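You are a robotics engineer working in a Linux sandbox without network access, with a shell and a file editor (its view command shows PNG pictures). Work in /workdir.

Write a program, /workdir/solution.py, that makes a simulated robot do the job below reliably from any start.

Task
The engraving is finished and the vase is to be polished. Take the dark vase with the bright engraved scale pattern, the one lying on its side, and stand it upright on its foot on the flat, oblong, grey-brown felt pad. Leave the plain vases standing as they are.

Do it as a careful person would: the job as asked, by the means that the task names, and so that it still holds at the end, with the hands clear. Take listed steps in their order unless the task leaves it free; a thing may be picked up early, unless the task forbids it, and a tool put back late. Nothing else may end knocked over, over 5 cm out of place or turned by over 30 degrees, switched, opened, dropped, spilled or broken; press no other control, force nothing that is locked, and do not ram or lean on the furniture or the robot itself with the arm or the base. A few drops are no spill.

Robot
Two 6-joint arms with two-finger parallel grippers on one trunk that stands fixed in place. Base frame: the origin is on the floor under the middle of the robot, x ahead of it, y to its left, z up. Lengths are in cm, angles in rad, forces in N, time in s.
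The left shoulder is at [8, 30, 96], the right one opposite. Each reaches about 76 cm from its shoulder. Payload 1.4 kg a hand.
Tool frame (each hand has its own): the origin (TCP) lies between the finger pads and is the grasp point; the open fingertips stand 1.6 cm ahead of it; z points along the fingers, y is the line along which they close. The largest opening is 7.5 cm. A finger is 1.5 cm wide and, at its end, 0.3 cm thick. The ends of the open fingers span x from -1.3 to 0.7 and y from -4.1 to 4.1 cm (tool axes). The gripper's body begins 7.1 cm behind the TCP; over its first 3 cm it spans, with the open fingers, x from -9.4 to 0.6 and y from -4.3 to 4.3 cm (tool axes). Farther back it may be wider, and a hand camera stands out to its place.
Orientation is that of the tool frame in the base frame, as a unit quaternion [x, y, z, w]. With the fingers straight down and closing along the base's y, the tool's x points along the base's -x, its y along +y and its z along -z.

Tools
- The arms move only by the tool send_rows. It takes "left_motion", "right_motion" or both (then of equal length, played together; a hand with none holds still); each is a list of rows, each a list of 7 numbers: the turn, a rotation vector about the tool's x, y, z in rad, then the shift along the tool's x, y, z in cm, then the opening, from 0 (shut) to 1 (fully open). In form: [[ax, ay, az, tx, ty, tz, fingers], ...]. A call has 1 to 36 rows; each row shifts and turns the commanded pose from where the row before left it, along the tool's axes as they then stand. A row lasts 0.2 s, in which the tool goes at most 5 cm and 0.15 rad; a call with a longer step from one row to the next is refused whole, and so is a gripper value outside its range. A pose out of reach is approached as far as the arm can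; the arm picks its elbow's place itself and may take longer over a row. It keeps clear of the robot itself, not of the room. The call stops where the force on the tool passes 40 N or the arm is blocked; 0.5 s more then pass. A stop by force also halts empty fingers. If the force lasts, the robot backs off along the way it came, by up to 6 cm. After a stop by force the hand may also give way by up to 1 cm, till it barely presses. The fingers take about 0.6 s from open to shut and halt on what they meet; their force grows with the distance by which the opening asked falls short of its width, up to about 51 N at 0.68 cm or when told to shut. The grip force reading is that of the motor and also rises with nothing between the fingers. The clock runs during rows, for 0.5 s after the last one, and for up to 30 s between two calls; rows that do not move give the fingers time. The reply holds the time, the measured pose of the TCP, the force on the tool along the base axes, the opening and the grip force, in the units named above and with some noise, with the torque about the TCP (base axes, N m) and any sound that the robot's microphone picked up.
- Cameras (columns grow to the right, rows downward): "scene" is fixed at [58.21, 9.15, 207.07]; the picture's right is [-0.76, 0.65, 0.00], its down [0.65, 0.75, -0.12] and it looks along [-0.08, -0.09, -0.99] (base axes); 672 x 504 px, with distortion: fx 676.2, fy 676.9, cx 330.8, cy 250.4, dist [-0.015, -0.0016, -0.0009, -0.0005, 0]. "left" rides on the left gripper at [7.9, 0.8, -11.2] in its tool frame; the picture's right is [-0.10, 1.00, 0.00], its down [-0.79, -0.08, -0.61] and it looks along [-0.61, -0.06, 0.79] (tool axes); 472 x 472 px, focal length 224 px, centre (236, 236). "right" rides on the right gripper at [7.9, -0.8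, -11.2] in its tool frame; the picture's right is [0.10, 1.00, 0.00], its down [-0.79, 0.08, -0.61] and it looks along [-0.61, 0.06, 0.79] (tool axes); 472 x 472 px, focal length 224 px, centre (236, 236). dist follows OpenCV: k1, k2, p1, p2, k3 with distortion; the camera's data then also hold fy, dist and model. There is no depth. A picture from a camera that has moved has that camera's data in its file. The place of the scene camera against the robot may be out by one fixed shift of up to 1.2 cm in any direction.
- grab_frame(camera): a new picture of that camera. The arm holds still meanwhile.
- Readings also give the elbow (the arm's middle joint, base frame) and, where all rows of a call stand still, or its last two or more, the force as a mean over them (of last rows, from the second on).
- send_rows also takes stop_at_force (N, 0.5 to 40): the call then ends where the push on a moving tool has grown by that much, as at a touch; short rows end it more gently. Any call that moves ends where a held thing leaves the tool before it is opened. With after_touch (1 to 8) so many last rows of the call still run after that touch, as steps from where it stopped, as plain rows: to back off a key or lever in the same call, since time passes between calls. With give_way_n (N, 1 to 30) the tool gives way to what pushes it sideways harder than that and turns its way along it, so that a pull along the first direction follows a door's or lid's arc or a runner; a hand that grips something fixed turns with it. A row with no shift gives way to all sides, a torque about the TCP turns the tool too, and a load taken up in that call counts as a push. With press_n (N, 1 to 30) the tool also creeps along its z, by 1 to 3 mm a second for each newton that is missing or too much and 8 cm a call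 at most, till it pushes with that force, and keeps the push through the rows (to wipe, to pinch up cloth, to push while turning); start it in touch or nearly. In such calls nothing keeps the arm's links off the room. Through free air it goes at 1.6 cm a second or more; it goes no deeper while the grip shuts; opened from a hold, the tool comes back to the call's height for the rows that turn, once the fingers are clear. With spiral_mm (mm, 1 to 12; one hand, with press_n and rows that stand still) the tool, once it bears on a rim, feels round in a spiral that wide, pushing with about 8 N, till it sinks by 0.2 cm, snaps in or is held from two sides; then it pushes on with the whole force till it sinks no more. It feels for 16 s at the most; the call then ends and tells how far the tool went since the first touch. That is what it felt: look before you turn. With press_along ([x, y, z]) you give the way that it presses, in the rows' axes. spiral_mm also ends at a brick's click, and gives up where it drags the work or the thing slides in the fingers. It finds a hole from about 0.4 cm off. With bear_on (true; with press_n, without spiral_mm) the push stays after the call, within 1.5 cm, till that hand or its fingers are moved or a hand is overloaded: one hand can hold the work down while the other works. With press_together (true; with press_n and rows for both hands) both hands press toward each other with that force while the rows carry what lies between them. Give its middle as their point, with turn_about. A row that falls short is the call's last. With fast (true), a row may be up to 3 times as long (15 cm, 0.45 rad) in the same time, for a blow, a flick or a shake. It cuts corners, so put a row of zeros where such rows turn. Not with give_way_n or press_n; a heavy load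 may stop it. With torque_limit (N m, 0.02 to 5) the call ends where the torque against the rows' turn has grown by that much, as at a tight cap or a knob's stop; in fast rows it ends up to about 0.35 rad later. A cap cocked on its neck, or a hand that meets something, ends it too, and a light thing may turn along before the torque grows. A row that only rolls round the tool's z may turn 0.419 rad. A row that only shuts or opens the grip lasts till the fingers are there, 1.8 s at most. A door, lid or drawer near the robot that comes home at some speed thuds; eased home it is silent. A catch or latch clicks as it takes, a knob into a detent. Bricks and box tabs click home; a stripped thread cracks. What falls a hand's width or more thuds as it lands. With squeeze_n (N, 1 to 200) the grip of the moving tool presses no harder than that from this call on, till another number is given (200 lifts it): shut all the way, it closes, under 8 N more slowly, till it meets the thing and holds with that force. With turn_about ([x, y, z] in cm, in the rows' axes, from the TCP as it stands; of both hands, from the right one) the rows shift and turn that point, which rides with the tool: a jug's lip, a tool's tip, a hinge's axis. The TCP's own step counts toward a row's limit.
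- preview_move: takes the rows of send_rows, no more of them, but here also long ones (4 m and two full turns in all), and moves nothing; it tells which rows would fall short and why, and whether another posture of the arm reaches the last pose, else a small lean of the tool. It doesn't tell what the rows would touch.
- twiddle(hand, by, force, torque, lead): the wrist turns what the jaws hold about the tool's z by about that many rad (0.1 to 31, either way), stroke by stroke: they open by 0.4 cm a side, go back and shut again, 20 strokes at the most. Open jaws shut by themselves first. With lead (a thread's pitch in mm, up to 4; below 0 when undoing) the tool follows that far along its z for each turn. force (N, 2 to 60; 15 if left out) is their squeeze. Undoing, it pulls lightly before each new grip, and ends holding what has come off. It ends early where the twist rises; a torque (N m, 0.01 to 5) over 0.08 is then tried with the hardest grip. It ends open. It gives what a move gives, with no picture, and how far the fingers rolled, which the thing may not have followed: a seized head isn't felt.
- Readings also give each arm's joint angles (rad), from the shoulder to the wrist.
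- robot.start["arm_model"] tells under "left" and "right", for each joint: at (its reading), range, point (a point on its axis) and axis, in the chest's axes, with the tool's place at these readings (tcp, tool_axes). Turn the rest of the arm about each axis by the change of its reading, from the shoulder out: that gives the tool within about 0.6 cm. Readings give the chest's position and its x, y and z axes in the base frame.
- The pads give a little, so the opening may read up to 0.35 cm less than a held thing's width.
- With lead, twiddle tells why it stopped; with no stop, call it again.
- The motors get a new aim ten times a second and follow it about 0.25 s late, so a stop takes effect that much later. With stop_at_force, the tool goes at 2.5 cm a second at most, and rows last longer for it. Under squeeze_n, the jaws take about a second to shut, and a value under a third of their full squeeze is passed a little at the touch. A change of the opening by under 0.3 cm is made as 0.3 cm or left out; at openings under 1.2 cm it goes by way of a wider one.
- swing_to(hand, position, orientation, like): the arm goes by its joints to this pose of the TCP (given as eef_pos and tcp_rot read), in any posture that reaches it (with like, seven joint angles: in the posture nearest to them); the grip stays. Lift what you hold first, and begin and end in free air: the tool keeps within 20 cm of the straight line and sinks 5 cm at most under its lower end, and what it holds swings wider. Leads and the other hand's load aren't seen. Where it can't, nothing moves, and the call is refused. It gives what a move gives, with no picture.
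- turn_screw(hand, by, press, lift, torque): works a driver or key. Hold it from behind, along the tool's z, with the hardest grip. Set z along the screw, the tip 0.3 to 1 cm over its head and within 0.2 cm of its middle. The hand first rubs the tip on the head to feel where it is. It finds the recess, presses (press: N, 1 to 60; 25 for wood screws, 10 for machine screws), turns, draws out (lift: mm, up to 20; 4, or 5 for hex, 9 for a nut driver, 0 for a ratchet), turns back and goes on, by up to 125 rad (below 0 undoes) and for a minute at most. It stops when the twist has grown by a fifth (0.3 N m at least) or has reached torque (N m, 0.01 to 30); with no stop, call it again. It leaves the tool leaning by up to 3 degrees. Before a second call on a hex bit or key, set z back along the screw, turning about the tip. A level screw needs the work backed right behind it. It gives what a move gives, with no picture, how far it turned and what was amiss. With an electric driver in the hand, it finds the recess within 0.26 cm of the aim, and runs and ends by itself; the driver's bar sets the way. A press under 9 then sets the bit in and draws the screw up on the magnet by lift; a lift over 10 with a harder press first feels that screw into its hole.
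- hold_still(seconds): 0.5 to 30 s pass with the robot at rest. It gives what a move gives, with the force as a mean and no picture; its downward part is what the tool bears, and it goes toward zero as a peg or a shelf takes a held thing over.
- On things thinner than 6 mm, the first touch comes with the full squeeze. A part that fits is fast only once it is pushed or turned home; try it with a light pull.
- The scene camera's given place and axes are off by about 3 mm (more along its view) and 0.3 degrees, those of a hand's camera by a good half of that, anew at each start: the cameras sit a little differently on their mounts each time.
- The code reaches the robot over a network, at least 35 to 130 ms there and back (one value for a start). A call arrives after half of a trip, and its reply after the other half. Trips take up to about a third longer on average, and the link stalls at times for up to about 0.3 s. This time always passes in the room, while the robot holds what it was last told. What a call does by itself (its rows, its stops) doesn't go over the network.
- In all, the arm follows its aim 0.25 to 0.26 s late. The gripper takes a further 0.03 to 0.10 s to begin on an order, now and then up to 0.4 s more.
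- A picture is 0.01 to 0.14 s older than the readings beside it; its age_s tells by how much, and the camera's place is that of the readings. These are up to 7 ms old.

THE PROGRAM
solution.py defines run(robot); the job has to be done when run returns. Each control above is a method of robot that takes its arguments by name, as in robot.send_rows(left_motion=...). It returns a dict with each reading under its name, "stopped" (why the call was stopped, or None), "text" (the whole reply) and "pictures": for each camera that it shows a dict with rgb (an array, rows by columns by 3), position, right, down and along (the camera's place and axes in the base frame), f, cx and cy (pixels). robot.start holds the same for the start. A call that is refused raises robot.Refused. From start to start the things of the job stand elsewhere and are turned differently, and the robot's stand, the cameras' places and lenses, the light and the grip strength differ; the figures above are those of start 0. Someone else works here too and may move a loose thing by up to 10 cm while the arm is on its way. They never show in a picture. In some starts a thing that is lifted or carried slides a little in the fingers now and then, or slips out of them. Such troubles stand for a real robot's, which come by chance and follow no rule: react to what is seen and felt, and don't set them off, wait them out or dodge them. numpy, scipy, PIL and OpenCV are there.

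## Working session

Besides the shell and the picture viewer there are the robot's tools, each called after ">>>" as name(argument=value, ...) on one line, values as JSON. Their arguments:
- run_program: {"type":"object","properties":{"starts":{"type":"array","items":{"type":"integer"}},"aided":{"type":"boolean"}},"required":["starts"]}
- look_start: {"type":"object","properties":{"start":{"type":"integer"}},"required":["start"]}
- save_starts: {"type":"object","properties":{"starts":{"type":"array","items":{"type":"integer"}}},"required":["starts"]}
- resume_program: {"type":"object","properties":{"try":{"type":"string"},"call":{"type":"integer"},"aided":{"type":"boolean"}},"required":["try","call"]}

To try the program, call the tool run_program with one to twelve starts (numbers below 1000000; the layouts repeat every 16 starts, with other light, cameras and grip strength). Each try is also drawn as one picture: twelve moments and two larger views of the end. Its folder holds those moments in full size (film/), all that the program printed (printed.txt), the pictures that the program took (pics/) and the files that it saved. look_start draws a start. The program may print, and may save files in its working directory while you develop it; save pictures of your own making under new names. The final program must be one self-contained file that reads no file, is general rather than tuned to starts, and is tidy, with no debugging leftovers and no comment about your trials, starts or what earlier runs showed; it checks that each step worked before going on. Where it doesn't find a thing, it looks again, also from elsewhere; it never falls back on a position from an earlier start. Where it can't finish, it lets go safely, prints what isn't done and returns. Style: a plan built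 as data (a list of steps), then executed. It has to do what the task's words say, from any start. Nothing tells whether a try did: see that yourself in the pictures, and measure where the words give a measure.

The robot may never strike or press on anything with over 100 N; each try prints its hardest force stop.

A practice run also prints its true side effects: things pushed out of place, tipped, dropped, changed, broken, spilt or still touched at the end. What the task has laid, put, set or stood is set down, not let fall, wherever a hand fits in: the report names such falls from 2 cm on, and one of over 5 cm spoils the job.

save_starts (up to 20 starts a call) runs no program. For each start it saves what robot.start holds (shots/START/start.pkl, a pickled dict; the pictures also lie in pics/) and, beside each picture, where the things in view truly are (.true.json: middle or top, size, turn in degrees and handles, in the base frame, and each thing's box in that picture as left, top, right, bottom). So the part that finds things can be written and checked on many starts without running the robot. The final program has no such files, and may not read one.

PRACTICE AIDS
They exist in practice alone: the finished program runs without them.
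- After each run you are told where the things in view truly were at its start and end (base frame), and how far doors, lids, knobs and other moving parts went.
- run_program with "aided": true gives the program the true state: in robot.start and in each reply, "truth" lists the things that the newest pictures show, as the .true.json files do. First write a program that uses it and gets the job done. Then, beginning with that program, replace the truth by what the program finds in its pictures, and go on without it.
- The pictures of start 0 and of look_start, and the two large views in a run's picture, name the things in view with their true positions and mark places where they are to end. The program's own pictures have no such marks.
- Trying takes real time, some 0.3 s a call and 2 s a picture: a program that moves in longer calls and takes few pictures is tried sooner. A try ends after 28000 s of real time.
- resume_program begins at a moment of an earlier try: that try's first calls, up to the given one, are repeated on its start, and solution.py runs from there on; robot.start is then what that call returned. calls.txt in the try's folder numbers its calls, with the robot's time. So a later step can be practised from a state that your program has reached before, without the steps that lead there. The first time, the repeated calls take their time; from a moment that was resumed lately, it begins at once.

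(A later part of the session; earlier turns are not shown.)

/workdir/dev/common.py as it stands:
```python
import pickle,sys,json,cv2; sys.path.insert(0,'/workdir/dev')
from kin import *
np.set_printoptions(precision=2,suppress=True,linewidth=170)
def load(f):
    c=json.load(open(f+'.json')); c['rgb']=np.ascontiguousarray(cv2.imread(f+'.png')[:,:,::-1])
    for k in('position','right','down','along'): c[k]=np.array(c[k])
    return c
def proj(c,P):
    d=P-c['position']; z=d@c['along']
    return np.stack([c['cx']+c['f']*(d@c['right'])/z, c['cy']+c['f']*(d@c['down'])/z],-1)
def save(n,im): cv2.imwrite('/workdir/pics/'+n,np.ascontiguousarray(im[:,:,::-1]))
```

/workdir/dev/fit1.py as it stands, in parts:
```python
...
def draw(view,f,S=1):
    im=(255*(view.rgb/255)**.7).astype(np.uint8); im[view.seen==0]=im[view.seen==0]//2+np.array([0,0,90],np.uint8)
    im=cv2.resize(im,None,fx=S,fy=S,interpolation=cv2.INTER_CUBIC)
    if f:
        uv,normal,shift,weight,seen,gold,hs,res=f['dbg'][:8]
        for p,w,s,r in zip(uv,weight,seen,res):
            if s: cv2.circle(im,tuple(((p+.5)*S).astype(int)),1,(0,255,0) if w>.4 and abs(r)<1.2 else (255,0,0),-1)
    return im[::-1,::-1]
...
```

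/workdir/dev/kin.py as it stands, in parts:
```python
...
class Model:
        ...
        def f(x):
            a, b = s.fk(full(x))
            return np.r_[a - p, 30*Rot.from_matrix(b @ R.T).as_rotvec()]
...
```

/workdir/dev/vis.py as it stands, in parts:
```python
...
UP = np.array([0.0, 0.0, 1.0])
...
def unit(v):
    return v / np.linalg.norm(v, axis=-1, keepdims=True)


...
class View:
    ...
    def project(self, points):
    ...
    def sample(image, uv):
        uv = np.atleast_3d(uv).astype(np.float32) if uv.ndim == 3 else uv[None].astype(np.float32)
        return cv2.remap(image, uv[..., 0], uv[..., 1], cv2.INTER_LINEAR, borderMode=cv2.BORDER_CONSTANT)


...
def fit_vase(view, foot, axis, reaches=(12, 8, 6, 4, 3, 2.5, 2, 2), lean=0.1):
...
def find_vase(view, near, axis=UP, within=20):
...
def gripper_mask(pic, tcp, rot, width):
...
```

```bash
cd /workdir; cat runs/006_start6/printed.txt | cut -c1-170
```

```text
hand right
every row is in reach
   load 0 dq(mrad) [-7. 12. -1. -4. -6. -1.] tau [-0.05  1.23  0.92  0.52  0.01 -0.01] 
back12 tcp [ 52.42  -0.51 100.63] pitch -0.4 roll 1.1 F [-0.37, -0.11, 2.36] w 7.5 [([61.4, 5.6, 92.3], 0, 72.1)]
   load 0 dq(mrad) [ -5.  12. -17.  15.  -5.   7.] tau [-0.06  0.43 -0.91 -0.14  0.04  0.02] 
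back6 tcp [ 56.76   2.46 101.17] pitch -0.6 roll 1.6 F [-4.89, -3.07, 0.08] w 7.5 [([61.4, 5.6, 92.3], 0, 72.1)]
   load 0 dq(mrad) [-2. 10. -8.  9. -4.  3.] tau [ 0.03  0.77 -0.74 -0.1  -0.01  0.  ] 
back0 tcp [ 61.73   5.65 101.44] pitch -0.6 roll 1.6 F [-5.95, -3.85, 0.49] w 7.5 [([61.4, 5.6, 92.3], 0, 72.1)]
   load 0 dq(mrad) [-1.  0. -1.  2. -3. -7.] tau [ 0.12  0.26  0.1   0.14 -0.01 -0.11] 
shut tcp [ 61.69   5.71 101.49] pitch -0.7 roll 2.0 F [-0.43, -0.55, 0.16] w 4.88 [([61.4, 5.5, 92.3], 0, 72.1)]
   load 2 dq(mrad) [  2. -16. -10. -45.   1.  -7.] tau [-0.32 -1.23 -1.52 -0.61  0.08 -0.14] 
load tcp [ 61.79   5.63 101.61] pitch -0.9 roll 2.0 F [-3.18, -1.45, -2.4] w 4.88 [([61.5, 5.5, 92.3], 0, 72.1)]
   load 4 dq(mrad) [  1. -30. -22. -94.  -2. -10.] tau [ 0.13 -2.69 -1.82 -0.86 -0.06 -0.06] 
load tcp [ 61.77   5.63 101.7 ] pitch -1.0 roll 2.2 F [0.55, 0.18, -4.44] w 4.88 [([61.5, 5.5, 92.3], 0, 72.1)]
   load 5 dq(mrad) [   1.  -38.  -27. -116.   -2.   -9.] tau [-0.23 -2.88 -1.72 -0.93  0.03 -0.08] 
load tcp [ 61.78   5.64 101.78] pitch -1.1 roll 2.1 F [1.5, 1.43, -4.37] w 4.88 [([61.5, 5.5, 92.3], 0, 72.1)]
   load 6 dq(mrad) [   1.  -46.  -33. -137.   -0.   -9.] tau [-0.12 -3.35 -2.16 -1.17  0.04 -0.07] 
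load tcp [ 61.8    5.63 101.84] pitch -1.3 roll 2.2 F [1.26, 1.01, -5.05] w 4.88 [([61.5, 5.5, 92.3], 0, 72.1)]
   load 7 dq(mrad) [  -0.  -53.  -38. -163.   -3.   -8.] tau [ 0.07 -4.56 -3.35 -1.69 -0.03 -0.08] 
load tcp [ 61.77   5.69 101.9 ] pitch -1.3 roll 2.1 F [-0.03, -0.1, -7.19] w 4.86 [([61.5, 5.5, 92.3], 0, 72.1)]
   load 8 dq(mrad) [  -1.  -61.  -44. -188.   -3.   -9.] tau [-0.05 -5.22 -3.61 -1.89 -0.   -0.06] 
load tcp [ 61.74   5.73 101.93] pitch -1.3 roll 2.2 F [0.95, 0.74, -8.02] w 4.86 [([61.4, 5.5, 92.3], 0, 72.1)]
   load 8 dq(mrad) [   0.  -86.  -57. -169.    1.   -7.] tau [ 0.16 -7.23 -4.85 -2.43 -0.07 -0.03] 
lift2 tcp [ 61.81   5.73 102.16] pitch -0.2 roll 2.1 F [2.0, 1.07, -11.34] w 4.86 [([61.4, 5.5, 92.4], 1, 72.1)]
   load 8 dq(mrad) [   2.  -89.  -59. -187.   -0.   -8.] tau [-0.11 -7.71 -5.47 -2.69  0.03 -0.08] 
lift4 tcp [ 61.88   5.62 103.45] pitch 1.1 roll 2.1 F [0.95, 0.78, -12.08] w 4.86 [([61.2, 5.4, 93.7], 3, 73.2)]
   load 8 dq(mrad) [   1.  -91.  -60. -186.   -1.   -8.] tau [-0.09 -7.31 -5.3  -2.59  0.01 -0.04] 
lift5 tcp [ 61.89   5.68 104.34] pitch 1.2 roll 2.1 F [0.5, 0.52, -11.48] w 4.86 [([61.2, 5.4, 94.6], 3, 74.0)]
   load 8 dq(mrad) [  -1.  -80.  -38. -211.   -3.   -9.] tau [ 0.2  -5.02 -2.66 -1.45 -0.05 -0.06] 
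lift4 tcp [ 61.86   5.8  104.48] pitch 0.7 roll 2.2 F [5.17, 2.96, -6.91] w 4.86 [([61.3, 5.4, 94.8], 2, 74.3)]
   load 8 dq(mrad) [  -0.  -55.  -39. -216.   -1.   -8.] tau [ 0.04 -3.97 -2.8  -1.48  0.02 -0.05] 
lift2 tcp [ 61.67   5.64 103.84] pitch -0.3 roll 2.1 F [0.89, 0.42, -5.92] w 4.86 [([61.2, 5.4, 94.2], 1, 73.8)]
   load 8 dq(mrad) [  -1.  -80.  -63. -187.   -3.   -6.] tau [-0.05 -7.26 -5.62 -2.73 -0.01 -0.06] 
lift4 tcp [ 61.71   5.66 103.86] pitch 0.8 roll 2.0 F [-1.15, -0.6, -11.68] w 4.86 [([61.1, 5.3, 94.1], 3, 73.6)]
   load 8 dq(mrad) [   0.  -89.  -36. -209.   -2.   -9.] tau [-0.   -6.14 -2.86 -1.68 -0.02 -0.04] 
carry tcp [ 59.48   4.21 103.9 ] pitch 1.2 roll 2.1 F [7.69, 4.96, -8.74] w 4.86 [([58.8, 3.8, 94.2], 3, 73.7)]
   load 8 dq(mrad) [  -1.  -43.  -61. -179.   -2.   -9.] tau [ 0.17 -4.06 -4.83 -2.18 -0.05 -0.05] 
carry tcp [ 61.45   5.53 106.5 ] pitch -1.9 roll 2.2 F [-7.88, -5.32, -8.12] w 4.86 [([61.2, 5.4, 96.9], 0, 76.7)]
   load 8 dq(mrad) [  -0.  -51.  -59. -186.   -5.   -4.] tau [ 0.17 -3.8  -3.09 -1.53 -0.05  0.01] 
carry tcp [ 63.26   2.68 105.94] pitch -1.2 roll 1.9 F [-0.91, -0.8, -6.12] w 4.86 [([62.9, 2.5, 96.3], 1, 76.1)]
   load 8 dq(mrad) [   5.  -51.  -59. -185.    1.   -3.] tau [ 0.05 -4.37 -4.05 -1.91 -0.03 -0.03] 
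carry tcp [ 61.7    5.27 105.96] pitch -1.2 roll 1.8 F [-3.47, -2.23, -7.61] w 4.86 [([61.4, 5.0, 96.3], 1, 76.1)]
   load 8 dq(mrad) [   4.  -51.  -41. -210.    3.   -4.] tau [ 0.05 -3.31 -2.48 -1.31  0.01 -0.01] 
down tcp [ 61.76   5.49 102.13] pitch -0.7 roll 1.9 F [0.01, -0.14, -5.0] w 4.86 [([61.4, 5.1, 92.5], 1, 72.2)]
   load 4 dq(mrad) [   1.  -21.  -22. -113.   -0.   -2.] tau [ 0.18 -1.73 -1.42 -0.73 -0.02 -0.04] 
unload tcp [ 61.67   5.53 101.77] pitch -0.3 roll 1.8 F [-0.43, -0.66, -2.67] w 4.86 [([61.4, 5.1, 92.4], 1, 72.0)]
   load 2 dq(mrad) [  1.  -8.  -9. -67.  -0.  -4.] tau [ 0.    0.   -0.13 -0.1   0.04 -0.05] 
unload tcp [ 61.7    5.56 101.63] pitch -0.2 roll 1.8 F [-0.42, -0.38, 0.12] w 4.86 [([61.4, 5.1, 92.4], 1, 72.0)]
   load 0 dq(mrad) [  2.   7.   2. -20.  -0.  -3.] tau [ 0.13  0.87  0.41  0.2  -0.02 -0.02] 
unload tcp [ 61.72   5.48 101.51] pitch -0.0 roll 1.8 F [-0.82, -0.8, 1.4] w 4.86 [([61.4, 5.1, 92.3], 1, 72.0)]
   load 0 dq(mrad) [ 2.  0. -3.  6.  3. -1.] tau [-0.05  0.58  0.66  0.38 -0.   -0.03] 
relax tcp [ 61.75   5.4  101.53] pitch -0.2 roll 1.8 F [0.82, 0.64, 0.75] w 4.86 [([61.4, 5.1, 92.4], 1, 72.0)]
   load 0 dq(mrad) [ 2.  0. -2.  5.  3. -1.] tau [ 0.04 -0.    0.05  0.04 -0.01  0.01] 
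open tcp [ 61.75   5.41 101.55] pitch -0.2 roll 1.8 F [0.18, 0.05, -0.07] w 5.28 [([61.4, 5.1, 92.4], 1, 72.0)]
   load 0 dq(mrad) [ 2.  0. -2.  5.  3. -1.] tau [ 0.07 -0.03 -0.   -0.02 -0.06 -0.  ] 
open tcp [ 61.74   5.42 101.55] pitch -0.2 roll 1.8 F [0.12, 0.04, 0.0] w 7.48 [([61.4, 5.1, 92.4], 1, 72.0)]
   load 0 dq(mrad) [  3. -16.   5.  -6.   6.  -2.] tau [ 0.11 -0.95  0.39 -0.13 -0.02  0.01] 
back tcp [ 51.73  -0.88 100.75] pitch 1.0 roll 1.9 F [4.33, 2.46, -1.22] w 7.48 [([61.4, 5.1, 92.4], 1, 72.0)]
```

```bash
cd /workdir; ls dev runs; cat > dev/rim.py <<'EOF'
from common import *
from vis import *
def shots(ids):
    for i in ids:
        s=pickle.load(open(f'/workdir/shots/{i}/start.pkl','rb'))
        T={t['name']:t for t in json.load(open(f'/workdir/shots/{i}/pics/000_scene.true.json'))['things']}
        yield i,s,T
if __name__=='__main__':
    outs=[]; 
    for i,s,T in shots(range(16)):
        v=View(s['pictures']['scene']); c=np.array(T['engraved vase']['centre'])
        a,b=np.meshgrid(np.arange(-8,8,1/11),np.arange(-8,8,1/11))
        im=v.sample(v.rgb,v.project(np.stack([c[0]+a,c[1]-b,111.6+0*a],-1)))
        outs.append((255*(im/255)**.6).astype(np.uint8))
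    s,L=pickle.load(open('/workdir/runs/005_start6/log.pkl','rb'))
    for e in [e for e in L if e[0]=='scene'][3:19:2]:
        v=View(e[2]); c=np.array([t for t in e[3] if t['name']=='engraved vase'][0]['centre'])
        im=v.sample(v.rgb,v.project(np.stack([c[0]+a,c[1]-b,c[2]+19.3+0*a],-1)))
        outs.append((255*(im/255)**.6).astype(np.uint8))
    save('a.png',np.vstack([np.hstack(outs[k:k+8]) for k in (0,8,16)]))
EOF
python3 dev/rim.py
```

```text
dev:
common.py
exp1.py
exp2.py
fing.py
fit1.py
fit2.py
gold.py
kin.py
mont.py
ov.py
prof.pkl
prof.py
sheet.py
t1.py
vis.py

runs:
002_start1
003_start0
004_start0
004_start13
004_start6
005_start0
005_start6
006_start6
```

View /workdir/pics/a.png

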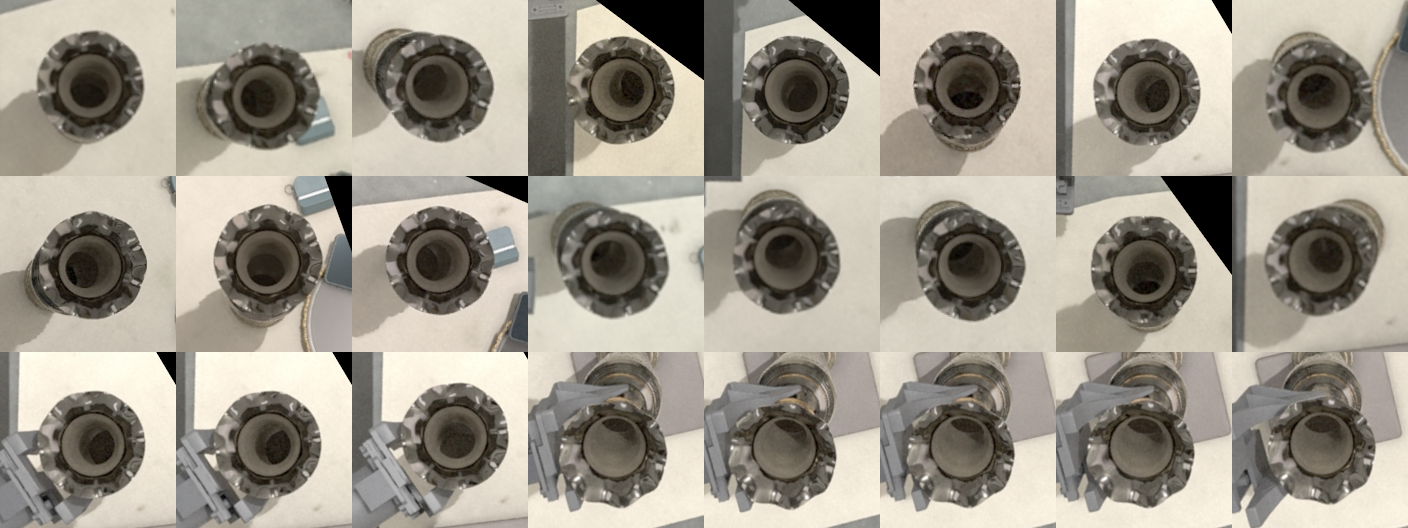

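>>> save_starts(starts=[16,17,18,19,20,21,22,23,24,25,26,27,28,29,30,31])

```text
shots/16: start.pkl, pics/000_scene.true.json, pics/000_right.true.json, pics/000_left.true.json
shots/17: start.pkl, pics/000_scene.true.json, pics/000_right.true.json, pics/000_left.true.json
shots/18: start.pkl, pics/000_scene.true.json, pics/000_right.true.json, pics/000_left.true.json
shots/19: start.pkl, pics/000_scene.true.json, pics/000_right.true.json, pics/000_left.true.json
shots/20: start.pkl, pics/000_scene.true.json, pics/000_right.true.json, pics/000_left.true.json
shots/21: start.pkl, pics/000_scene.true.json, pics/000_right.true.json, pics/000_left.true.json
shots/22: start.pkl, pics/000_scene.true.json, pics/000_right.true.json, pics/000_left.true.json
shots/23: start.pkl, pics/000_scene.true.json, pics/000_right.true.json, pics/000_left.true.json
shots/24: start.pkl, pics/000_scene.true.json, pics/000_right.true.json, pics/000_left.true.json
shots/25: start.pkl, pics/000_scene.true.json, pics/000_right.true.json, pics/000_left.true.json
shots/26: start.pkl, pics/000_scene.true.json, pics/000_right.true.json, pics/000_left.true.json
shots/27: start.pkl, pics/000_scene.true.json, pics/000_right.true.json, pics/000_left.true.json
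shots/28: start.pkl, pics/000_scene.true.json, pics/000_right.true.json, pics/000_left.true.json
shots/29: start.pkl, pics/000_scene.true.json, pics/000_right.true.json, pics/000_left.true.json
shots/30: start.pkl, pics/000_scene.true.json, pics/000_right.true.json, pics/000_left.true.json
shots/31: start.pkl, pics/000_scene.true.json, pics/000_right.true.json, pics/000_left.true.json
```

```bash
cd /workdir; cat > dev/vis2.py <<'EOF'
from vis import *
TABLE_Z = 72.1
PAD_SIZE = np.array([19.2, 16.4, 1.9])
MOUTH = ((38.6, 2.8), (39.6, 4.8))


def grid(origin, axes, half, cell):
    steps = np.arange(-round(half / cell), round(half / cell) + 1) * cell
    return origin + steps[None, :, None] * axes[0] + steps[:, None, None] * axes[1]


def shifted(image, dx, dy):
    return cv2.warpAffine(image, np.float32([[1, 0, -dx], [0, 1, -dy]]), image.shape[::-1])


def find_mouths(view, near, half, cell=0.2):
    """Upright vases seen from above, their feet within a square about near; gives (score, foot), the best first."""
    score = 0
    feet = grid(near, np.eye(3), half + 6, cell)
    for (height, r), sign, gap, full, share in zip(MOUTH, (-1, 1), (0.25, 0.5), (0.12, 0.3), (0.6, 0.4)):
        uv = view.project(feet + height * UP)
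        level = np.log(view.sample(view.shade, uv) + 0.02) * 2
        seen = np.floor(view.sample(view.seen, uv) + 0.01)
        for angle in np.linspace(0, 2 * np.pi, 32, endpoint=False):
            way = np.array([np.cos(angle), np.sin(angle)]) / cell
            rise = shifted(level, *way * (r + gap)) - shifted(level, *way * (r - gap))
            score = score + share / 32 * np.tanh(sign * rise / full) * shifted(seen, *way * (r + gap + 0.2))
    peaks = np.argwhere((score == cv2.dilate(score, np.ones((25, 25)))) & (score > 0.2))
    return sorted(((score[i, j], feet[i, j]) for i, j in peaks), key=lambda m: -m[0])


def find_pad(view, near, half, up=UP, cell=0.4):
    """The best dark oblong of the pad's size whose top lies in the plane through near; gives (score, middle, axes)."""
    best = (0, near, None)
    for angle in np.radians(np.arange(0, 180, 3)):
        across = unit(np.cross(up, [np.cos(angle), np.sin(angle), 0]))
        axes = np.array([np.cross(across, up), across])
        top = grid(near, axes, half + 11, cell)
        pictures = []
        for depth in (0.3, PAD_SIZE[2]):
            uv = view.project(top - depth * up)
            pictures.append((np.log(view.sample(view.shade, uv) + 0.02) * 2, np.floor(view.sample(view.seen, uv) + 0.01)))
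        score = 0
        for k, sign in ((0, -1), (0, 1), (1, -1), (1, 1)):
            way = sign * np.eye(2)[k]
            upper, lower = (np.tanh((shifted(level, *way * 1.5) - shifted(level, *-way * 1.5)) / 0.5) * shifted(seen, *way * 2) * shifted(seen, *-way * 2)
                            for level, seen in pictures)
            edge = np.where((view.pos - top) @ (way @ axes) > 0, lower, upper)
            length = [1, 1]
            length[1 - k] = int((PAD_SIZE[1 - k] - 1) / cell) | 1
            score = score + shifted(cv2.blur(edge, length), *way * PAD_SIZE[k] / 2 / cell) / 4
        at = np.unravel_index(score.argmax(), score.shape)
        if score[at] > best[0]:
            best = (score[at], top[at], axes)
    return best
EOF
cat > dev/t2.py <<'EOF'
from rim import *
from vis2 import *
import time
for i,s,T in shots(range(32)):
    v=View(s['pictures']['scene']); c=np.array(T['engraved vase']['centre']); p=np.array(T['felt pad']['centre'])
    t=time.time(); m=find_mouths(v,np.array([66,3,TABLE_Z]),40); t1=time.time()
    pd=find_pad(v,np.array([66,-3,74.]),36); t2=time.time()
    uv=v.project(np.array([p[0],p[1],113.6]))
    print(i,'mouth %.2f'%m[0][0],(m[0][1]-c)[:2],['%.2f'%x[0] for x in m[1:3]],'pad %.2f'%pd[0],(pd[1]-p)[:2],'rel',(m[0][1]-c-pd[1]+p)[:2],'rim px',uv.round(),'%.1f %.1f'%(t1-t,t2-t1))
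EOF
python3 dev/t2.py
```

```text
0 mouth 0.98 [0.2 0.2] ['0.47', '0.45'] pad 0.48 [0.04 0.85] rel [ 0.16 -0.65] rim px [181. 232.] 0.2 0.9
1 mouth 0.91 [ 0.  -0.7] ['0.52', '0.49'] pad 0.51 [ 0.31 -0.56] rel [-0.31 -0.14] rim px [273.  96.] 0.1 0.9
2 mouth 0.82 [-0.4  0.1] ['0.44', '0.38'] pad 0.52 [-0.82  0.41] rel [ 0.42 -0.31] rim px [267. 129.] 0.1 0.9
3 mouth 0.86 [ 0.6 -0.3] ['0.47', '0.44'] pad 0.53 [0.52 0.1 ] rel [ 0.08 -0.4 ] rim px [ 96. 195.] 0.1 0.8
4 mouth 0.96 [ 0.5 -0.2] ['0.43', '0.43'] pad 0.50 [0.01 0.09] rel [ 0.49 -0.29] rim px [ 90. 208.] 0.1 0.8
5 mouth 0.97 [-0.1  0.3] ['0.43', '0.41'] pad 0.45 [20.65 22.5 ] rel [-20.75 -22.2 ] rim px [249. 368.] 0.1 0.8
6 mouth 0.99 [ 0.2 -0.2] ['0.51', '0.43'] pad 0.49 [0.12 0.05] rel [ 0.08 -0.25] rim px [153. 303.] 0.1 0.8
7 mouth 0.95 [-0.2 -0.7] ['0.55', '0.47'] pad 0.48 [-0.19 -0.78] rel [-0.01  0.08] rim px [242. 188.] 0.1 0.8
8 mouth 0.90 [ 0.2 -0.3] ['0.46', '0.46'] pad 0.55 [-0.06  0.16] rel [ 0.26 -0.46] rim px [166.  84.] 0.1 0.8
9 mouth 0.95 [0.3 0.5] ['0.50', '0.47'] pad 0.46 [0.15 0.81] rel [ 0.15 -0.31] rim px [195. 276.] 0.1 0.9
10 mouth 0.97 [-0.1  0.5] ['0.61', '0.44'] pad 0.53 [-0.36  0.81] rel [ 0.26 -0.31] rim px [186. 131.] 0.1 0.9
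11 mouth 0.84 [-0.3  0.2] ['0.43', '0.43'] pad 0.54 [-0.86  0.58] rel [ 0.56 -0.38] rim px [271.  96.] 0.1 0.9
12 mouth 0.93 [-0.6  0.7] ['0.42', '0.38'] pad 0.53 [-0.9   0.98] rel [ 0.3  -0.28] rim px [199. 169.] 0.1 0.9
13 mouth 0.88 [ 0.1 -0.1] ['0.42', '0.41'] pad 0.53 [0.12 0.05] rel [-0.02 -0.15] rim px [209. 133.] 0.1 0.9
14 mouth 0.99 [-0.1 -0.6] ['0.44', '0.44'] pad 0.51 [-0.09 -0.09] rel [-0.01 -0.51] rim px [124. 258.] 0.1 0.9
15 mouth 0.92 [0.1 0.3] ['0.50', '0.49'] pad 0.49 [-0.1   0.56] rel [ 0.2  -0.26] rim px [203. 250.] 0.1 0.9
16 mouth 0.55 [ 1.4 -1. ] ['0.50', '0.49'] pad 0.68 [ 1.4  -0.62] rel [-0.   -0.38] rim px [194. 216.] 0.1 0.9
17 mouth 0.90 [0.  0.5] ['0.45', '0.45'] pad 0.53 [-0.21  0.59] rel [ 0.21 -0.09] rim px [219. 126.] 0.1 0.9
18 mouth 0.94 [ 0.2 -0.5] ['0.45', '0.43'] pad 0.52 [-0.29 -0.38] rel [ 0.49 -0.12] rim px [116. 168.] 0.1 0.9
19 mouth 0.98 [ 0.4 -0.1] ['0.48', '0.44'] pad 0.57 [0.08 0.45] rel [ 0.32 -0.55] rim px [135. 129.] 0.1 0.9
20 mouth 0.88 [-0.3  0.2] ['0.44', '0.43'] pad 0.60 [-0.43  0.45] rel [ 0.13 -0.25] rim px [184.  79.] 0.1 0.9
21 mouth 0.95 [-0.3  0.1] ['0.45', '0.44'] pad 0.46 [-0.49 -0.02] rel [0.19 0.12] rim px [136. 204.] 0.1 0.9
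22 mouth 0.94 [-0.2 -0.4] ['0.45', '0.43'] pad 0.45 [-45.9 -24.2] rel [45.7 23.8] rim px [142. 208.] 0.1 0.9
23 mouth 0.86 [-0.2  0.3] ['0.48', '0.47'] pad 0.52 [-0.32  0.41] rel [ 0.12 -0.11] rim px [226. 215.] 0.1 0.9
24 mouth 0.98 [ 0.  -0.1] ['0.44', '0.44'] pad 0.55 [-0.02 -0.24] rel [0.02 0.14] rim px [134. 153.] 0.1 0.9
25 mouth 0.92 [ 0.1 -0.1] ['0.50', '0.48'] pad 0.59 [0.23 0.02] rel [-0.13 -0.12] rim px [207. 172.] 0.1 0.9
26 mouth 0.96 [-0.3  0.5] ['0.63', '0.44'] pad 0.54 [-0.4   1.21] rel [ 0.1  -0.71] rim px [174. 160.] 0.1 0.9
27 mouth 0.96 [ 0.5 -0.4] ['0.42', '0.40'] pad 0.56 [0.38 0.31] rel [ 0.12 -0.71] rim px [251. 112.] 0.1 0.9
28 mouth 0.96 [ 0.2 -0.3] ['0.41', '0.39'] pad 0.52 [ 0.06 -0.53] rel [0.14 0.23] rim px [191. 193.] 0.1 0.9
29 mouth 0.88 [ 0.5 -0.1] ['0.48', '0.47'] pad 0.58 [0.52 0.1 ] rel [-0.02 -0.2 ] rim px [109. 173.] 0.1 1.0
30 mouth 0.97 [ 0.5 -0.2] ['0.44', '0.43'] pad 0.49 [0.27 0.35] rel [ 0.23 -0.55] rim px [127. 279.] 0.2 1.0
31 mouth 0.97 [-0.1  0.7] ['0.48', '0.46'] pad 0.49 [-0.94  0.87] rel [ 0.84 -0.17] rim px [141. 191.] 0.2 0.9
```

```bash
cd /workdir; cat > dev/t3.py <<'EOF'
from rim import *
from vis2 import *
outs=[];o2=[]
for i,s,T in shots([5,22,16,9]):
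    v=View(s['pictures']['scene']); C=np.array(T['felt pad']['corners']); p=C.mean(0); p[2]=73.7
    ax=unit(np.array([C[0]-C[3],C[1]-C[0]])); print(np.linalg.norm(C[0]-C[3]),np.linalg.norm(C[1]-C[0]))
    im=v.sample(v.rgb,v.project(grid(p,ax,12,1/14.5))).astype(np.uint8); n=im.shape[0]//2
    print(i,im[n,n],im[n,5])
    cv2.rectangle(im,(int(n-9.6*14.5),int(n-8.2*14.5)),(int(n+9.6*14.5),int(n+8.2*14.5)),(255,0,0)); outs.append(im)
    c=np.array(T['engraved vase']['centre']); c[2]=111.6
    o2.append(v.sample(v.rgb,v.project(grid(c,np.eye(3),12,1/14.5))).astype(np.uint8))
save('a.png',np.vstack([np.hstack(outs),np.hstack(o2)]))
EOF
python3 dev/t3.py; cat shots/16/pics/000_scene.json
```

```text
19.226284092356487 16.399085340347487
5 [114 100  93] [177 161 141]
19.226284092356487 16.399085340347487
22 [111  97  92] [171 156 138]
19.226284092356487 16.399085340347487
16 [119 110 105] [203 194 175]
19.226284092356487 16.399085340347487
9 [125 110 104] [197 181 160]
{"position": [131.08, 8.54, 173.07], "right": [-0.077, 0.997, 0.0], "down": [0.6948, 0.0536, -0.7172], "along": [-0.7151, -0.0552, -0.6968], "f": 676.2, "cx": 330.8, "cy": 250.4, "fy": 676.9, "dist": [-0.015, -0.0016, -0.0009, -0.0005, 0], "model": "radial", "age_s": 0.025}
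```

View /workdir/pics/a.png

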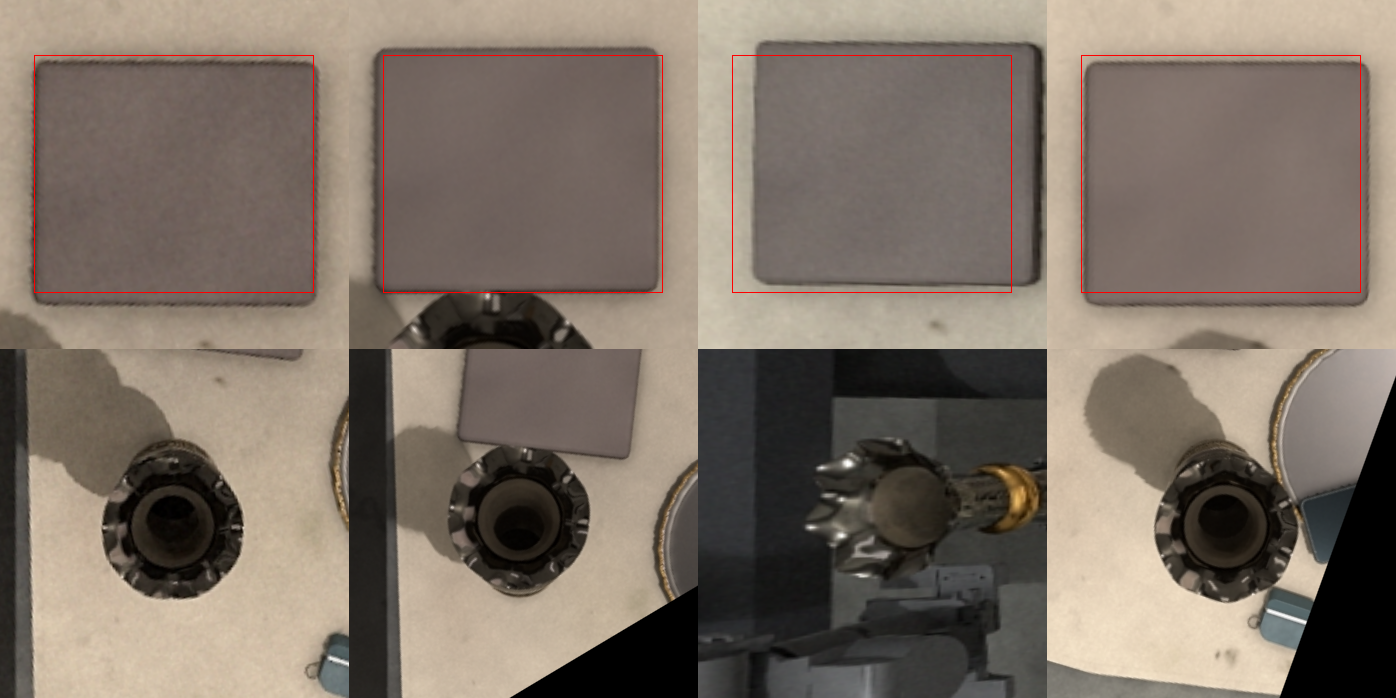

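>>> save_starts(starts=[32,33,34,35,36,37,38,39,40,41,42,43,44,45,46,47,48,49,50,51])

```text
shots/32: start.pkl, pics/000_scene.true.json, pics/000_right.true.json, pics/000_left.true.json
shots/33: start.pkl, pics/000_scene.true.json, pics/000_right.true.json, pics/000_left.true.json
shots/34: start.pkl, pics/000_scene.true.json, pics/000_right.true.json, pics/000_left.true.json
shots/35: start.pkl, pics/000_scene.true.json, pics/000_right.true.json, pics/000_left.true.json
shots/36: start.pkl, pics/000_scene.true.json, pics/000_right.true.json, pics/000_left.true.json
shots/37: start.pkl, pics/000_scene.true.json, pics/000_right.true.json, pics/000_left.true.json
shots/38: start.pkl, pics/000_scene.true.json, pics/000_right.true.json, pics/000_left.true.json
shots/39: start.pkl, pics/000_scene.true.json, pics/000_right.true.json, pics/000_left.true.json
shots/40: start.pkl, pics/000_scene.true.json, pics/000_right.true.json, pics/000_left.true.json
shots/41: start.pkl, pics/000_scene.true.json, pics/000_right.true.json, pics/000_left.true.json
shots/42: start.pkl, pics/000_scene.true.json, pics/000_right.true.json, pics/000_left.true.json
shots/43: start.pkl, pics/000_scene.true.json, pics/000_right.true.json, pics/000_left.true.json
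shots/44: start.pkl, pics/000_scene.true.json, pics/000_right.true.json, pics/000_left.true.json
shots/45: start.pkl, pics/000_scene.true.json, pics/000_right.true.json, pics/000_left.true.json
shots/46: start.pkl, pics/000_scene.true.json, pics/000_right.true.json, pics/000_left.true.json
shots/47: start.pkl, pics/000_scene.true.json, pics/000_right.true.json, pics/000_left.true.json
shots/48: start.pkl, pics/000_scene.true.json, pics/000_right.true.json, pics/000_left.true.json
shots/49: start.pkl, pics/000_scene.true.json, pics/000_right.true.json, pics/000_left.true.json
shots/50: start.pkl, pics/000_scene.true.json, pics/000_right.true.json, pics/000_left.true.json
shots/51: start.pkl, pics/000_scene.true.json, pics/000_right.true.json, pics/000_left.true.json
```

>>> save_starts(starts=[52,53,54,55,56,57,58,59,60,61,62,63,64,65,66,67,68,69,70,71])

```text
shots/52: start.pkl, pics/000_scene.true.json, pics/000_right.true.json, pics/000_left.true.json
shots/53: start.pkl, pics/000_scene.true.json, pics/000_right.true.json, pics/000_left.true.json
shots/54: start.pkl, pics/000_scene.true.json, pics/000_right.true.json, pics/000_left.true.json
shots/55: start.pkl, pics/000_scene.true.json, pics/000_right.true.json, pics/000_left.true.json
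shots/56: start.pkl, pics/000_scene.true.json, pics/000_right.true.json, pics/000_left.true.json
shots/57: start.pkl, pics/000_scene.true.json, pics/000_right.true.json, pics/000_left.true.json
shots/58: start.pkl, pics/000_scene.true.json, pics/000_right.true.json, pics/000_left.true.json
shots/59: start.pkl, pics/000_scene.true.json, pics/000_right.true.json, pics/000_left.true.json
shots/60: start.pkl, pics/000_scene.true.json, pics/000_right.true.json, pics/000_left.true.json
shots/61: start.pkl, pics/000_scene.true.json, pics/000_right.true.json, pics/000_left.true.json
shots/62: start.pkl, pics/000_scene.true.json, pics/000_right.true.json, pics/000_left.true.json
shots/63: start.pkl, pics/000_scene.true.json, pics/000_right.true.json, pics/000_left.true.json
shots/64: start.pkl, pics/000_scene.true.json, pics/000_right.true.json, pics/000_left.true.json
shots/65: start.pkl, pics/000_scene.true.json, pics/000_right.true.json, pics/000_left.true.json
shots/66: start.pkl, pics/000_scene.true.json, pics/000_right.true.json, pics/000_left.true.json
shots/67: start.pkl, pics/000_scene.true.json, pics/000_right.true.json, pics/000_left.true.json
shots/68: start.pkl, pics/000_scene.true.json, pics/000_right.true.json, pics/000_left.true.json
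shots/69: start.pkl, pics/000_scene.true.json, pics/000_right.true.json, pics/000_left.true.json
shots/70: start.pkl, pics/000_scene.true.json, pics/000_right.true.json, pics/000_left.true.json
shots/71: start.pkl, pics/000_scene.true.json, pics/000_right.true.json, pics/000_left.true.json
```

>>> save_starts(starts=[72,73,74,75,76,77,78,79,80,81,82,83,84,85,86,87,88,89,90,91])

```text
shots/72: start.pkl, pics/000_scene.true.json, pics/000_right.true.json, pics/000_left.true.json
shots/73: start.pkl, pics/000_scene.true.json, pics/000_right.true.json, pics/000_left.true.json
shots/74: start.pkl, pics/000_scene.true.json, pics/000_right.true.json, pics/000_left.true.json
shots/75: start.pkl, pics/000_scene.true.json, pics/000_right.true.json, pics/000_left.true.json
shots/76: start.pkl, pics/000_scene.true.json, pics/000_right.true.json, pics/000_left.true.json
shots/77: start.pkl, pics/000_scene.true.json, pics/000_right.true.json, pics/000_left.true.json
shots/78: start.pkl, pics/000_scene.true.json, pics/000_right.true.json, pics/000_left.true.json
shots/79: start.pkl, pics/000_scene.true.json, pics/000_right.true.json, pics/000_left.true.json
shots/80: start.pkl, pics/000_scene.true.json, pics/000_right.true.json, pics/000_left.true.json
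shots/81: start.pkl, pics/000_scene.true.json, pics/000_right.true.json, pics/000_left.true.json
shots/82: start.pkl, pics/000_scene.true.json, pics/000_right.true.json, pics/000_left.true.json
shots/83: start.pkl, pics/000_scene.true.json, pics/000_right.true.json, pics/000_left.true.json
shots/84: start.pkl, pics/000_scene.true.json, pics/000_right.true.json, pics/000_left.true.json
shots/85: start.pkl, pics/000_scene.true.json, pics/000_right.true.json, pics/000_left.true.json
shots/86: start.pkl, pics/000_scene.true.json, pics/000_right.true.json, pics/000_left.true.json
shots/87: start.pkl, pics/000_scene.true.json, pics/000_right.true.json, pics/000_left.true.json
shots/88: start.pkl, pics/000_scene.true.json, pics/000_right.true.json, pics/000_left.true.json
shots/89: start.pkl, pics/000_scene.true.json, pics/000_right.true.json, pics/000_left.true.json
shots/90: start.pkl, pics/000_scene.true.json, pics/000_right.true.json, pics/000_left.true.json
shots/91: start.pkl, pics/000_scene.true.json, pics/000_right.true.json, pics/000_left.true.json
```

```bash
cd /workdir; cat > dev/t4.py <<'EOF'
from rim import *
base={}
ob=[]
for i,s,T in shots(range(92)):
    p=s['pictures']['scene']; key=(np.round(T['engraved vase']['centre']).tolist() if 'engraved vase' in T else None,T['felt pad']['centre'] if 'felt pad' in T else None, T.get('engraved vase',{}).get('tilt',0)>3)
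    if i<16: base[i]=key
    elif base[i%16]!=key: print('differs',i,key,base[i%16])
    if p['along'][2]>-.92 or p['rgb'].shape!=(504,672,3): print(i,p['position'],p['along'],p['f'],p['rgb'].shape); ob.append(i)
    for h in('left','right'):
        q=s['pictures'][h]
        if 'dist' in q or q['f']!=223.6 or q['rgb'].shape!=(472,472,3): print('hand',i,q['f'],q.get('dist'))
from PIL import Image
W=Image.new('RGB',(1344,336*((min(len(ob),9)+2)//3)))
for j,i in enumerate(ob[:9]): W.paste(Image.open(f'/workdir/shots/{i}/pics/000_scene.png').resize((448,336)),((j%3)*448,(j//3)*336))
W.save('/workdir/pics/a.png')
EOF
python3 dev/t4.py
```

```text
16 [131.08   8.54 173.07] [-0.72 -0.06 -0.7 ] 676.2 (504, 672, 3)
36 [ 29.91 -85.64 169.12] [ 0.15  0.74 -0.66] 676.2 (504, 672, 3)
38 [ 83.88  31.67 158.51] [-0.45 -0.5  -0.75] 676.2 (504, 672, 3)
65 [ 65.29  28.99 169.45] [-0.15 -0.37 -0.91] 519.5 (504, 672, 3)
73 [ 80.3   21.93 171.36] [-0.27 -0.28 -0.92] 660.6 (504, 672, 3)
```

View /workdir/pics/a.png

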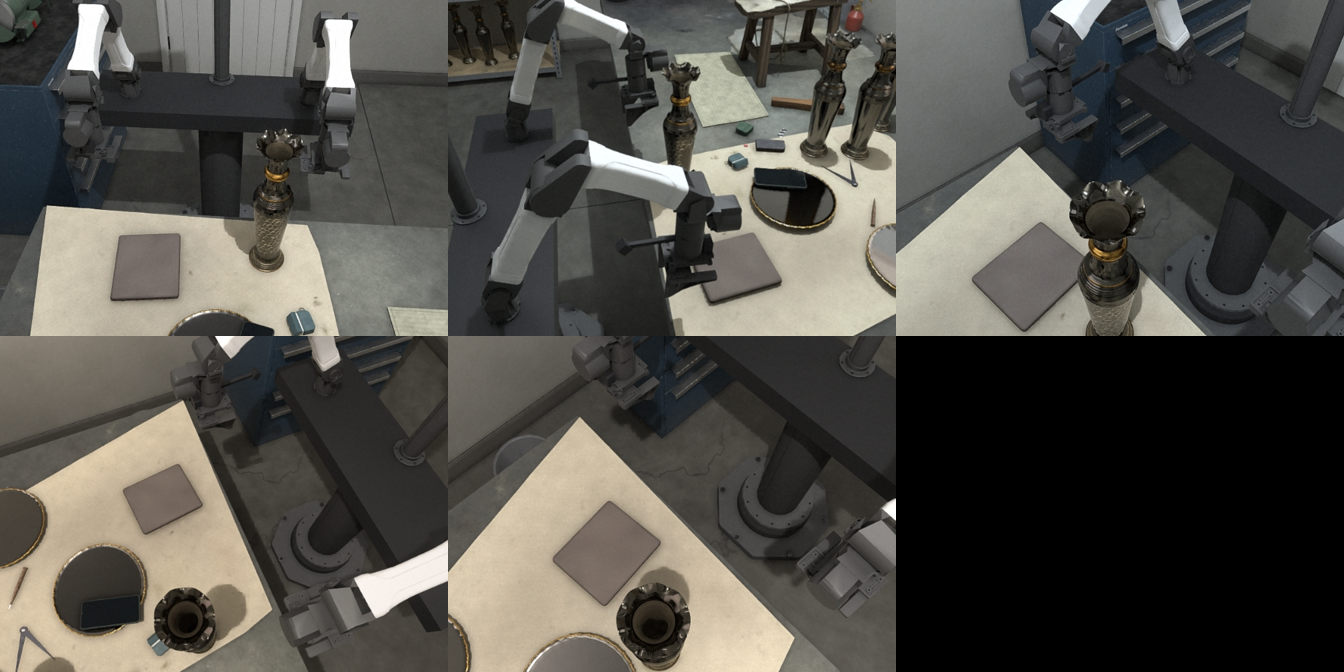

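```bash
cd /workdir; python3 - <<'EOF'
s=open('dev/vis2.py').read()
a=s.index('def find_pad')
s=s[:a]+'''def find_pad(view, near, half, up=UP, cell=0.4, avoid=None):
    """The best grey-brown oblong of the pad's size whose top lies in the plane through near; gives (score, middle)."""
    def plane(angle):
        across = unit(np.cross(up, [np.cos(angle), np.sin(angle), 0]))
        axes = np.array([np.cross(across, up), across])
        return axes, grid(near, axes, half + 11, cell)

    colour = np.log(cv2.GaussianBlur(view.rgb, (0, 0), 1.2) + 2)
    uv = view.project(plane(0)[1])
    shown = view.sample(colour, uv)[view.sample(view.seen, uv) > 0.99]
    if len(shown) < 500:
        return 0.0, near
    cloth = np.median(shown[shown.sum(1) >= np.percentile(shown.sum(1), 70)], axis=0)
    r, g, b = np.moveaxis(colour - cloth, 2, 0)
    felt = np.exp(-((g + 0.6) / 0.55) ** 4) * np.clip(((r + b) / 2 - g) / 0.03, 0, 1) * np.exp(-((r - b) / 0.16) ** 2) * view.seen
    level = np.where(view.seen > 0, np.log(view.shade + 0.02) * 2, -9).astype(np.float32)
    best = (0.0, near)
    for angle in np.radians(np.arange(0, 180, 3)):
        axes, top = plane(angle)
        uv = view.project(top)
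        inside = view.sample(felt.astype(np.float32), uv)
        upper, lower = (view.sample(level, at) for at in (uv, view.project(top - PAD_SIZE[2] * up)))
        score = 0
        for k, sign in ((0, -1), (0, 1), (1, -1), (1, 1)):
            way = sign * np.eye(2)[k]
            beyond = np.where((view.pos - top) @ (way @ axes) > 0, shifted(lower, *way * 2), shifted(upper, *way * 2))
            edge = np.tanh(np.maximum(beyond - shifted(upper, *-way * 1.5), 0) / 0.35) * shifted(inside, *-way * 3)
            length = [1, 1]
            length[1 - k] = int((PAD_SIZE[1 - k] - 1) / cell) | 1
            score = score + shifted(cv2.blur(edge, length), *way * PAD_SIZE[k] / 2 / cell) / 4
        score = cv2.GaussianBlur(score, (0, 0), 1)
        if avoid is not None: score[np.linalg.norm(top-avoid,axis=2)<9]=0
        at = np.unravel_index(score.argmax(), score.shape)
        if score[at] > best[0]:
            best = (score[at], top[at])
    return best
'''
open('dev/vis2.py','w').write(s)
EOF
cat > dev/t2.py <<'EOF'
from rim import *
from vis2 import *
R=[]
for i,s,T in shots(range(92)):
    v=View(s['pictures']['scene']); c=np.array(T['engraved vase']['centre']); p=np.array(T['felt pad']['centre'])
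    m=find_mouths(v,np.array([66,3,TABLE_Z]),40)
    pd=find_pad(v,np.array([66,-3,74.]),36); f=find_pad(v,np.array([66,-3,74.]),36,avoid=p) if i%2==0 else (0,p)
    R.append([m[0][0],m[1][0],pd[0],f[0],*(m[0][1]-c-pd[1]+p)[:2]])
    fv=find_vase(v,c-[0,0,20],within=60)
    if m[0][0]<.8 or pd[0]<.6 or f[0]>.35 or m[1][0]>.6 or np.hypot(*R[-1][-2:])>.9 or (fv and fv['dark']+fv['gold']>.9):
        print(i,np.array(R[-1]),(f[1]-p)[:2],fv and ((fv['foot']-c+[0,0,20.2]),np.array([fv['dark'],fv['gold'],fv['n']])))
print(np.percentile(R,[0,5,50,95,100],axis=0))
EOF
python3 dev/t2.py
```

```text
1 [ 0.91  0.52  0.66  0.   -0.27 -0.54] [0. 0.] (array([39.81,  0.71,  2.88]), array([  0.61,   0.38, 127.  ]))
10 [ 0.97  0.61  0.66  0.19  0.26 -0.31] [-9.11 -0.11] None
16 [ 0.55  0.5   0.72  0.22 -0.4  -0.43] [8.96 0.18] (array([ 1.41, -1.08,  0.3 ]), array([  0.56,   0.85, 173.  ]))
19 [ 0.98  0.48  0.69  0.    0.36 -0.95] [0. 0.] None
22 [0.94 0.45 0.59 0.21 0.43 0.03] [19.7  11.57] None
26 [ 0.96  0.63  0.67  0.2   0.1  -0.71] [-8.99  0.11] None
27 [ 0.96  0.42  0.68  0.    0.17 -1.11] [0. 0.] (array([46.29, -0.24, -2.11]), array([  0.68,   0.67, 147.  ]))
33 [ 0.94  0.61  0.68  0.    0.1  -1.29] [0. 0.] None
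35 [ 0.88  0.51  0.68  0.    0.04 -0.95] [0. 0.] None
36 [  0.63   0.52   0.51   0.19  -4.36 -19.1 ] [9.16 1.05] (array([51.21, 12.67, -1.99]), array([  0.82,   0.74, 191.  ]))
38 [ 0.58  0.48  0.65  0.22 -0.28 -0.14] [8.97 1.74] (array([ 0.69, -0.17,  0.28]), array([  0.63,   0.91, 128.  ]))
41 [0.75 0.49 0.61 0.   0.66 0.01] [0. 0.] None
42 [ 0.84  0.49  0.65  0.19  0.18 -0.15] [9.1  0.61] (array([41.26,  4.12, -2.38]), array([  0.59,   0.38, 106.  ]))
43 [ 0.89  0.48  0.69  0.    0.29 -1.18] [0. 0.] None
52 [ 0.98  0.46  0.65  0.2   0.81 -0.6 ] [-9.26  0.32] None
54 [ 0.91  0.48  0.59  0.22 -0.05  0.34] [29.28 16.7 ] None
59 [ 0.96  0.42  0.66  0.    0.12 -0.83] [0. 0.] (array([45.6 , -0.47, -2.4 ]), array([  0.7 ,   0.64, 147.  ]))
75 [ 0.96  0.6   0.67  0.    0.41 -1.06] [0. 0.] None
82 [0.77 0.5  0.68 0.21 0.14 0.  ] [13.25  7.18] None
83 [ 0.78  0.45  0.68  0.    0.16 -0.35] [0. 0.] None
87 [0.98 0.64 0.61 0.   0.07 0.29] [0. 0.] None
89 [ 0.84  0.56  0.62  0.   -0.13  0.24] [0. 0.] (array([37.26, 18.  , -2.78]), array([  0.72,   0.4 , 133.  ]))
91 [ 0.97  0.43  0.67  0.    0.28 -0.39] [0. 0.] (array([45.17, -1.04, -1.91]), array([  0.68,   0.67, 145.  ]))
[[  0.55   0.41   0.51   0.    -4.36 -19.1 ]
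 [  0.77   0.42   0.61   0.    -0.27  -1.  ]
 [  0.95   0.48   0.66   0.09   0.16  -0.39]
 [  0.98   0.6    0.7    0.22   0.5    0.1 ]
 [  1.     0.64   0.72   0.25   0.88   0.34]]
```

```bash
cd /workdir; cat > dev/t5.py <<'EOF'
from fit1 import *
outs=[]
for run in ('006_start6','005_start0','005_start6'):
    L=pickle.load(open(f'/workdir/runs/{run}/log.pkl','rb'))[1]
    n=0
    for e in L:
        if e[0]!='right': continue
        h,S,c=e; p=np.array(S[h+'_eef_pos']); R=Rot.from_quat(S[h+'_tcp_rot']).as_matrix(); n+=1
        if n<4 or n>10: continue
        view=View(c,gripper_mask(c,p,R,S[h+'_gripper_width']))
        fs=[]
        for dx,dz in ((0,0),(.8,0),(-.8,0),(0,.8),(0,-.8)):
            ax=-R[:,0]
            fs.append(fit_vase(view,p+dx*R[:,0]+dz*R[:,2]-28.6*ax,ax,reaches=(16,12,9,6,4,3,3)))
        f=max(fs,key=lambda f:f['dark']+f['gold'])
        print(run,n,S[h+'_gripper_width'],(f['foot']+28.6*f['axis']-p)@R,np.degrees((f['axis']@R)[1:]),'%.2f %.2f'%(f['dark'],f['gold']),f['n'],f['ng'],f['sd']*[1,1,1,57,57])
        if (run,n) in (('006_start6',4),('006_start6',5),('005_start0',4),('005_start0',8)):
            outs.append(draw(view,f,1.5)[150:])
save('a.png',np.vstack([np.hstack(outs[:2]),np.hstack(outs[2:])]))
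EOF
python3 dev/t5.py
```

```text
006_start6 4 7.5 [0.23 0.09 0.19] [-0.3   1.36] 0.73 0.70 114 63 [0.02 0.02 0.03 0.21 0.11]
006_start6 5 4.88 [ 0.28 -0.01  0.15] [0.23 1.89] 0.68 0.69 82 45 [0.03 0.02 0.03 0.22 0.12]
006_start6 6 4.86 [ 0.25 -0.06  0.19] [0.31 1.81] 0.70 0.67 83 46 [0.03 0.02 0.03 0.22 0.12]
006_start6 7 5.28 [ 0.23 -0.05  0.15] [0.4  1.93] 0.74 0.72 88 50 [0.03 0.02 0.03 0.21 0.12]
006_start6 8 7.48 [ 0.29 -0.07  0.09] [0.11 2.01] 0.69 0.70 114 63 [0.02 0.02 0.02 0.19 0.11]
006_start6 9 7.48 [-0.36  0.41  3.07] [-1.1   7.77] 0.31 0.07 123 68 [0.08 0.06 0.04 0.6  0.17]
005_start0 4 7.5 [-0.13  0.44 -0.03] [-0.04  1.27] 0.69 0.77 112 60 [0.02 0.02 0.02 0.19 0.11]
005_start0 5 4.93 [-0.04 -0.04 -0.07] [0.66 1.03] 0.74 0.74 84 46 [0.02 0.02 0.03 0.21 0.13]
005_start0 6 4.93 [-0.05 -0.01 -0.1 ] [0.85 0.85] 0.76 0.74 84 46 [0.02 0.02 0.03 0.21 0.13]
005_start0 7 4.91 [-0.02 -0.04 -0.08] [ 0.84 -0.67] 0.71 0.77 85 47 [0.02 0.03 0.03 0.22 0.14]
005_start0 8 4.9 [-0.01 -0.   -0.09] [ 0.86 -3.05] 0.68 0.69 87 49 [0.03 0.03 0.03 0.24 0.12]
005_start0 9 4.89 [ 0.04 -0.04 -0.14] [ 0.59 -4.71] 0.72 0.70 83 44 [0.03 0.03 0.02 0.24 0.12]
005_start0 10 4.89 [-0.   -0.02 -0.12] [ 0.39 -4.82] 0.82 0.67 85 46 [0.03 0.02 0.02 0.23 0.12]
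005_start6 4 7.5 [-0.17  0.13 -0.04] [-0.2  0.9] 0.66 0.72 113 60 [0.02 0.02 0.03 0.2  0.12]
005_start6 5 4.97 [-0.25 -0.04 -0.01] [-0.63  0.92] 0.64 0.73 84 45 [0.03 0.02 0.03 0.22 0.14]
005_start6 6 4.97 [-0.23 -0.07  0.02] [-0.33  0.35] 0.72 0.72 86 47 [0.03 0.02 0.03 0.21 0.12]
005_start6 7 4.97 [-0.26 -0.04  0.03] [-0.18 -1.11] 0.77 0.75 87 48 [0.03 0.02 0.03 0.21 0.11]
005_start6 8 4.97 [-0.17 -0.01 -0.09] [-0.22 -1.55] 0.67 0.73 84 45 [0.03 0.02 0.02 0.22 0.11]
005_start6 9 4.97 [-0.2  -0.04 -0.03] [ 0.12 -1.95] 0.74 0.70 86 47 [0.03 0.02 0.03 0.22 0.11]
005_start6 10 4.97 [-0.18 -0.02 -0.06] [-0.02 -1.88] 0.85 0.70 85 46 [0.03 0.02 0.02 0.22 0.1 ]
```

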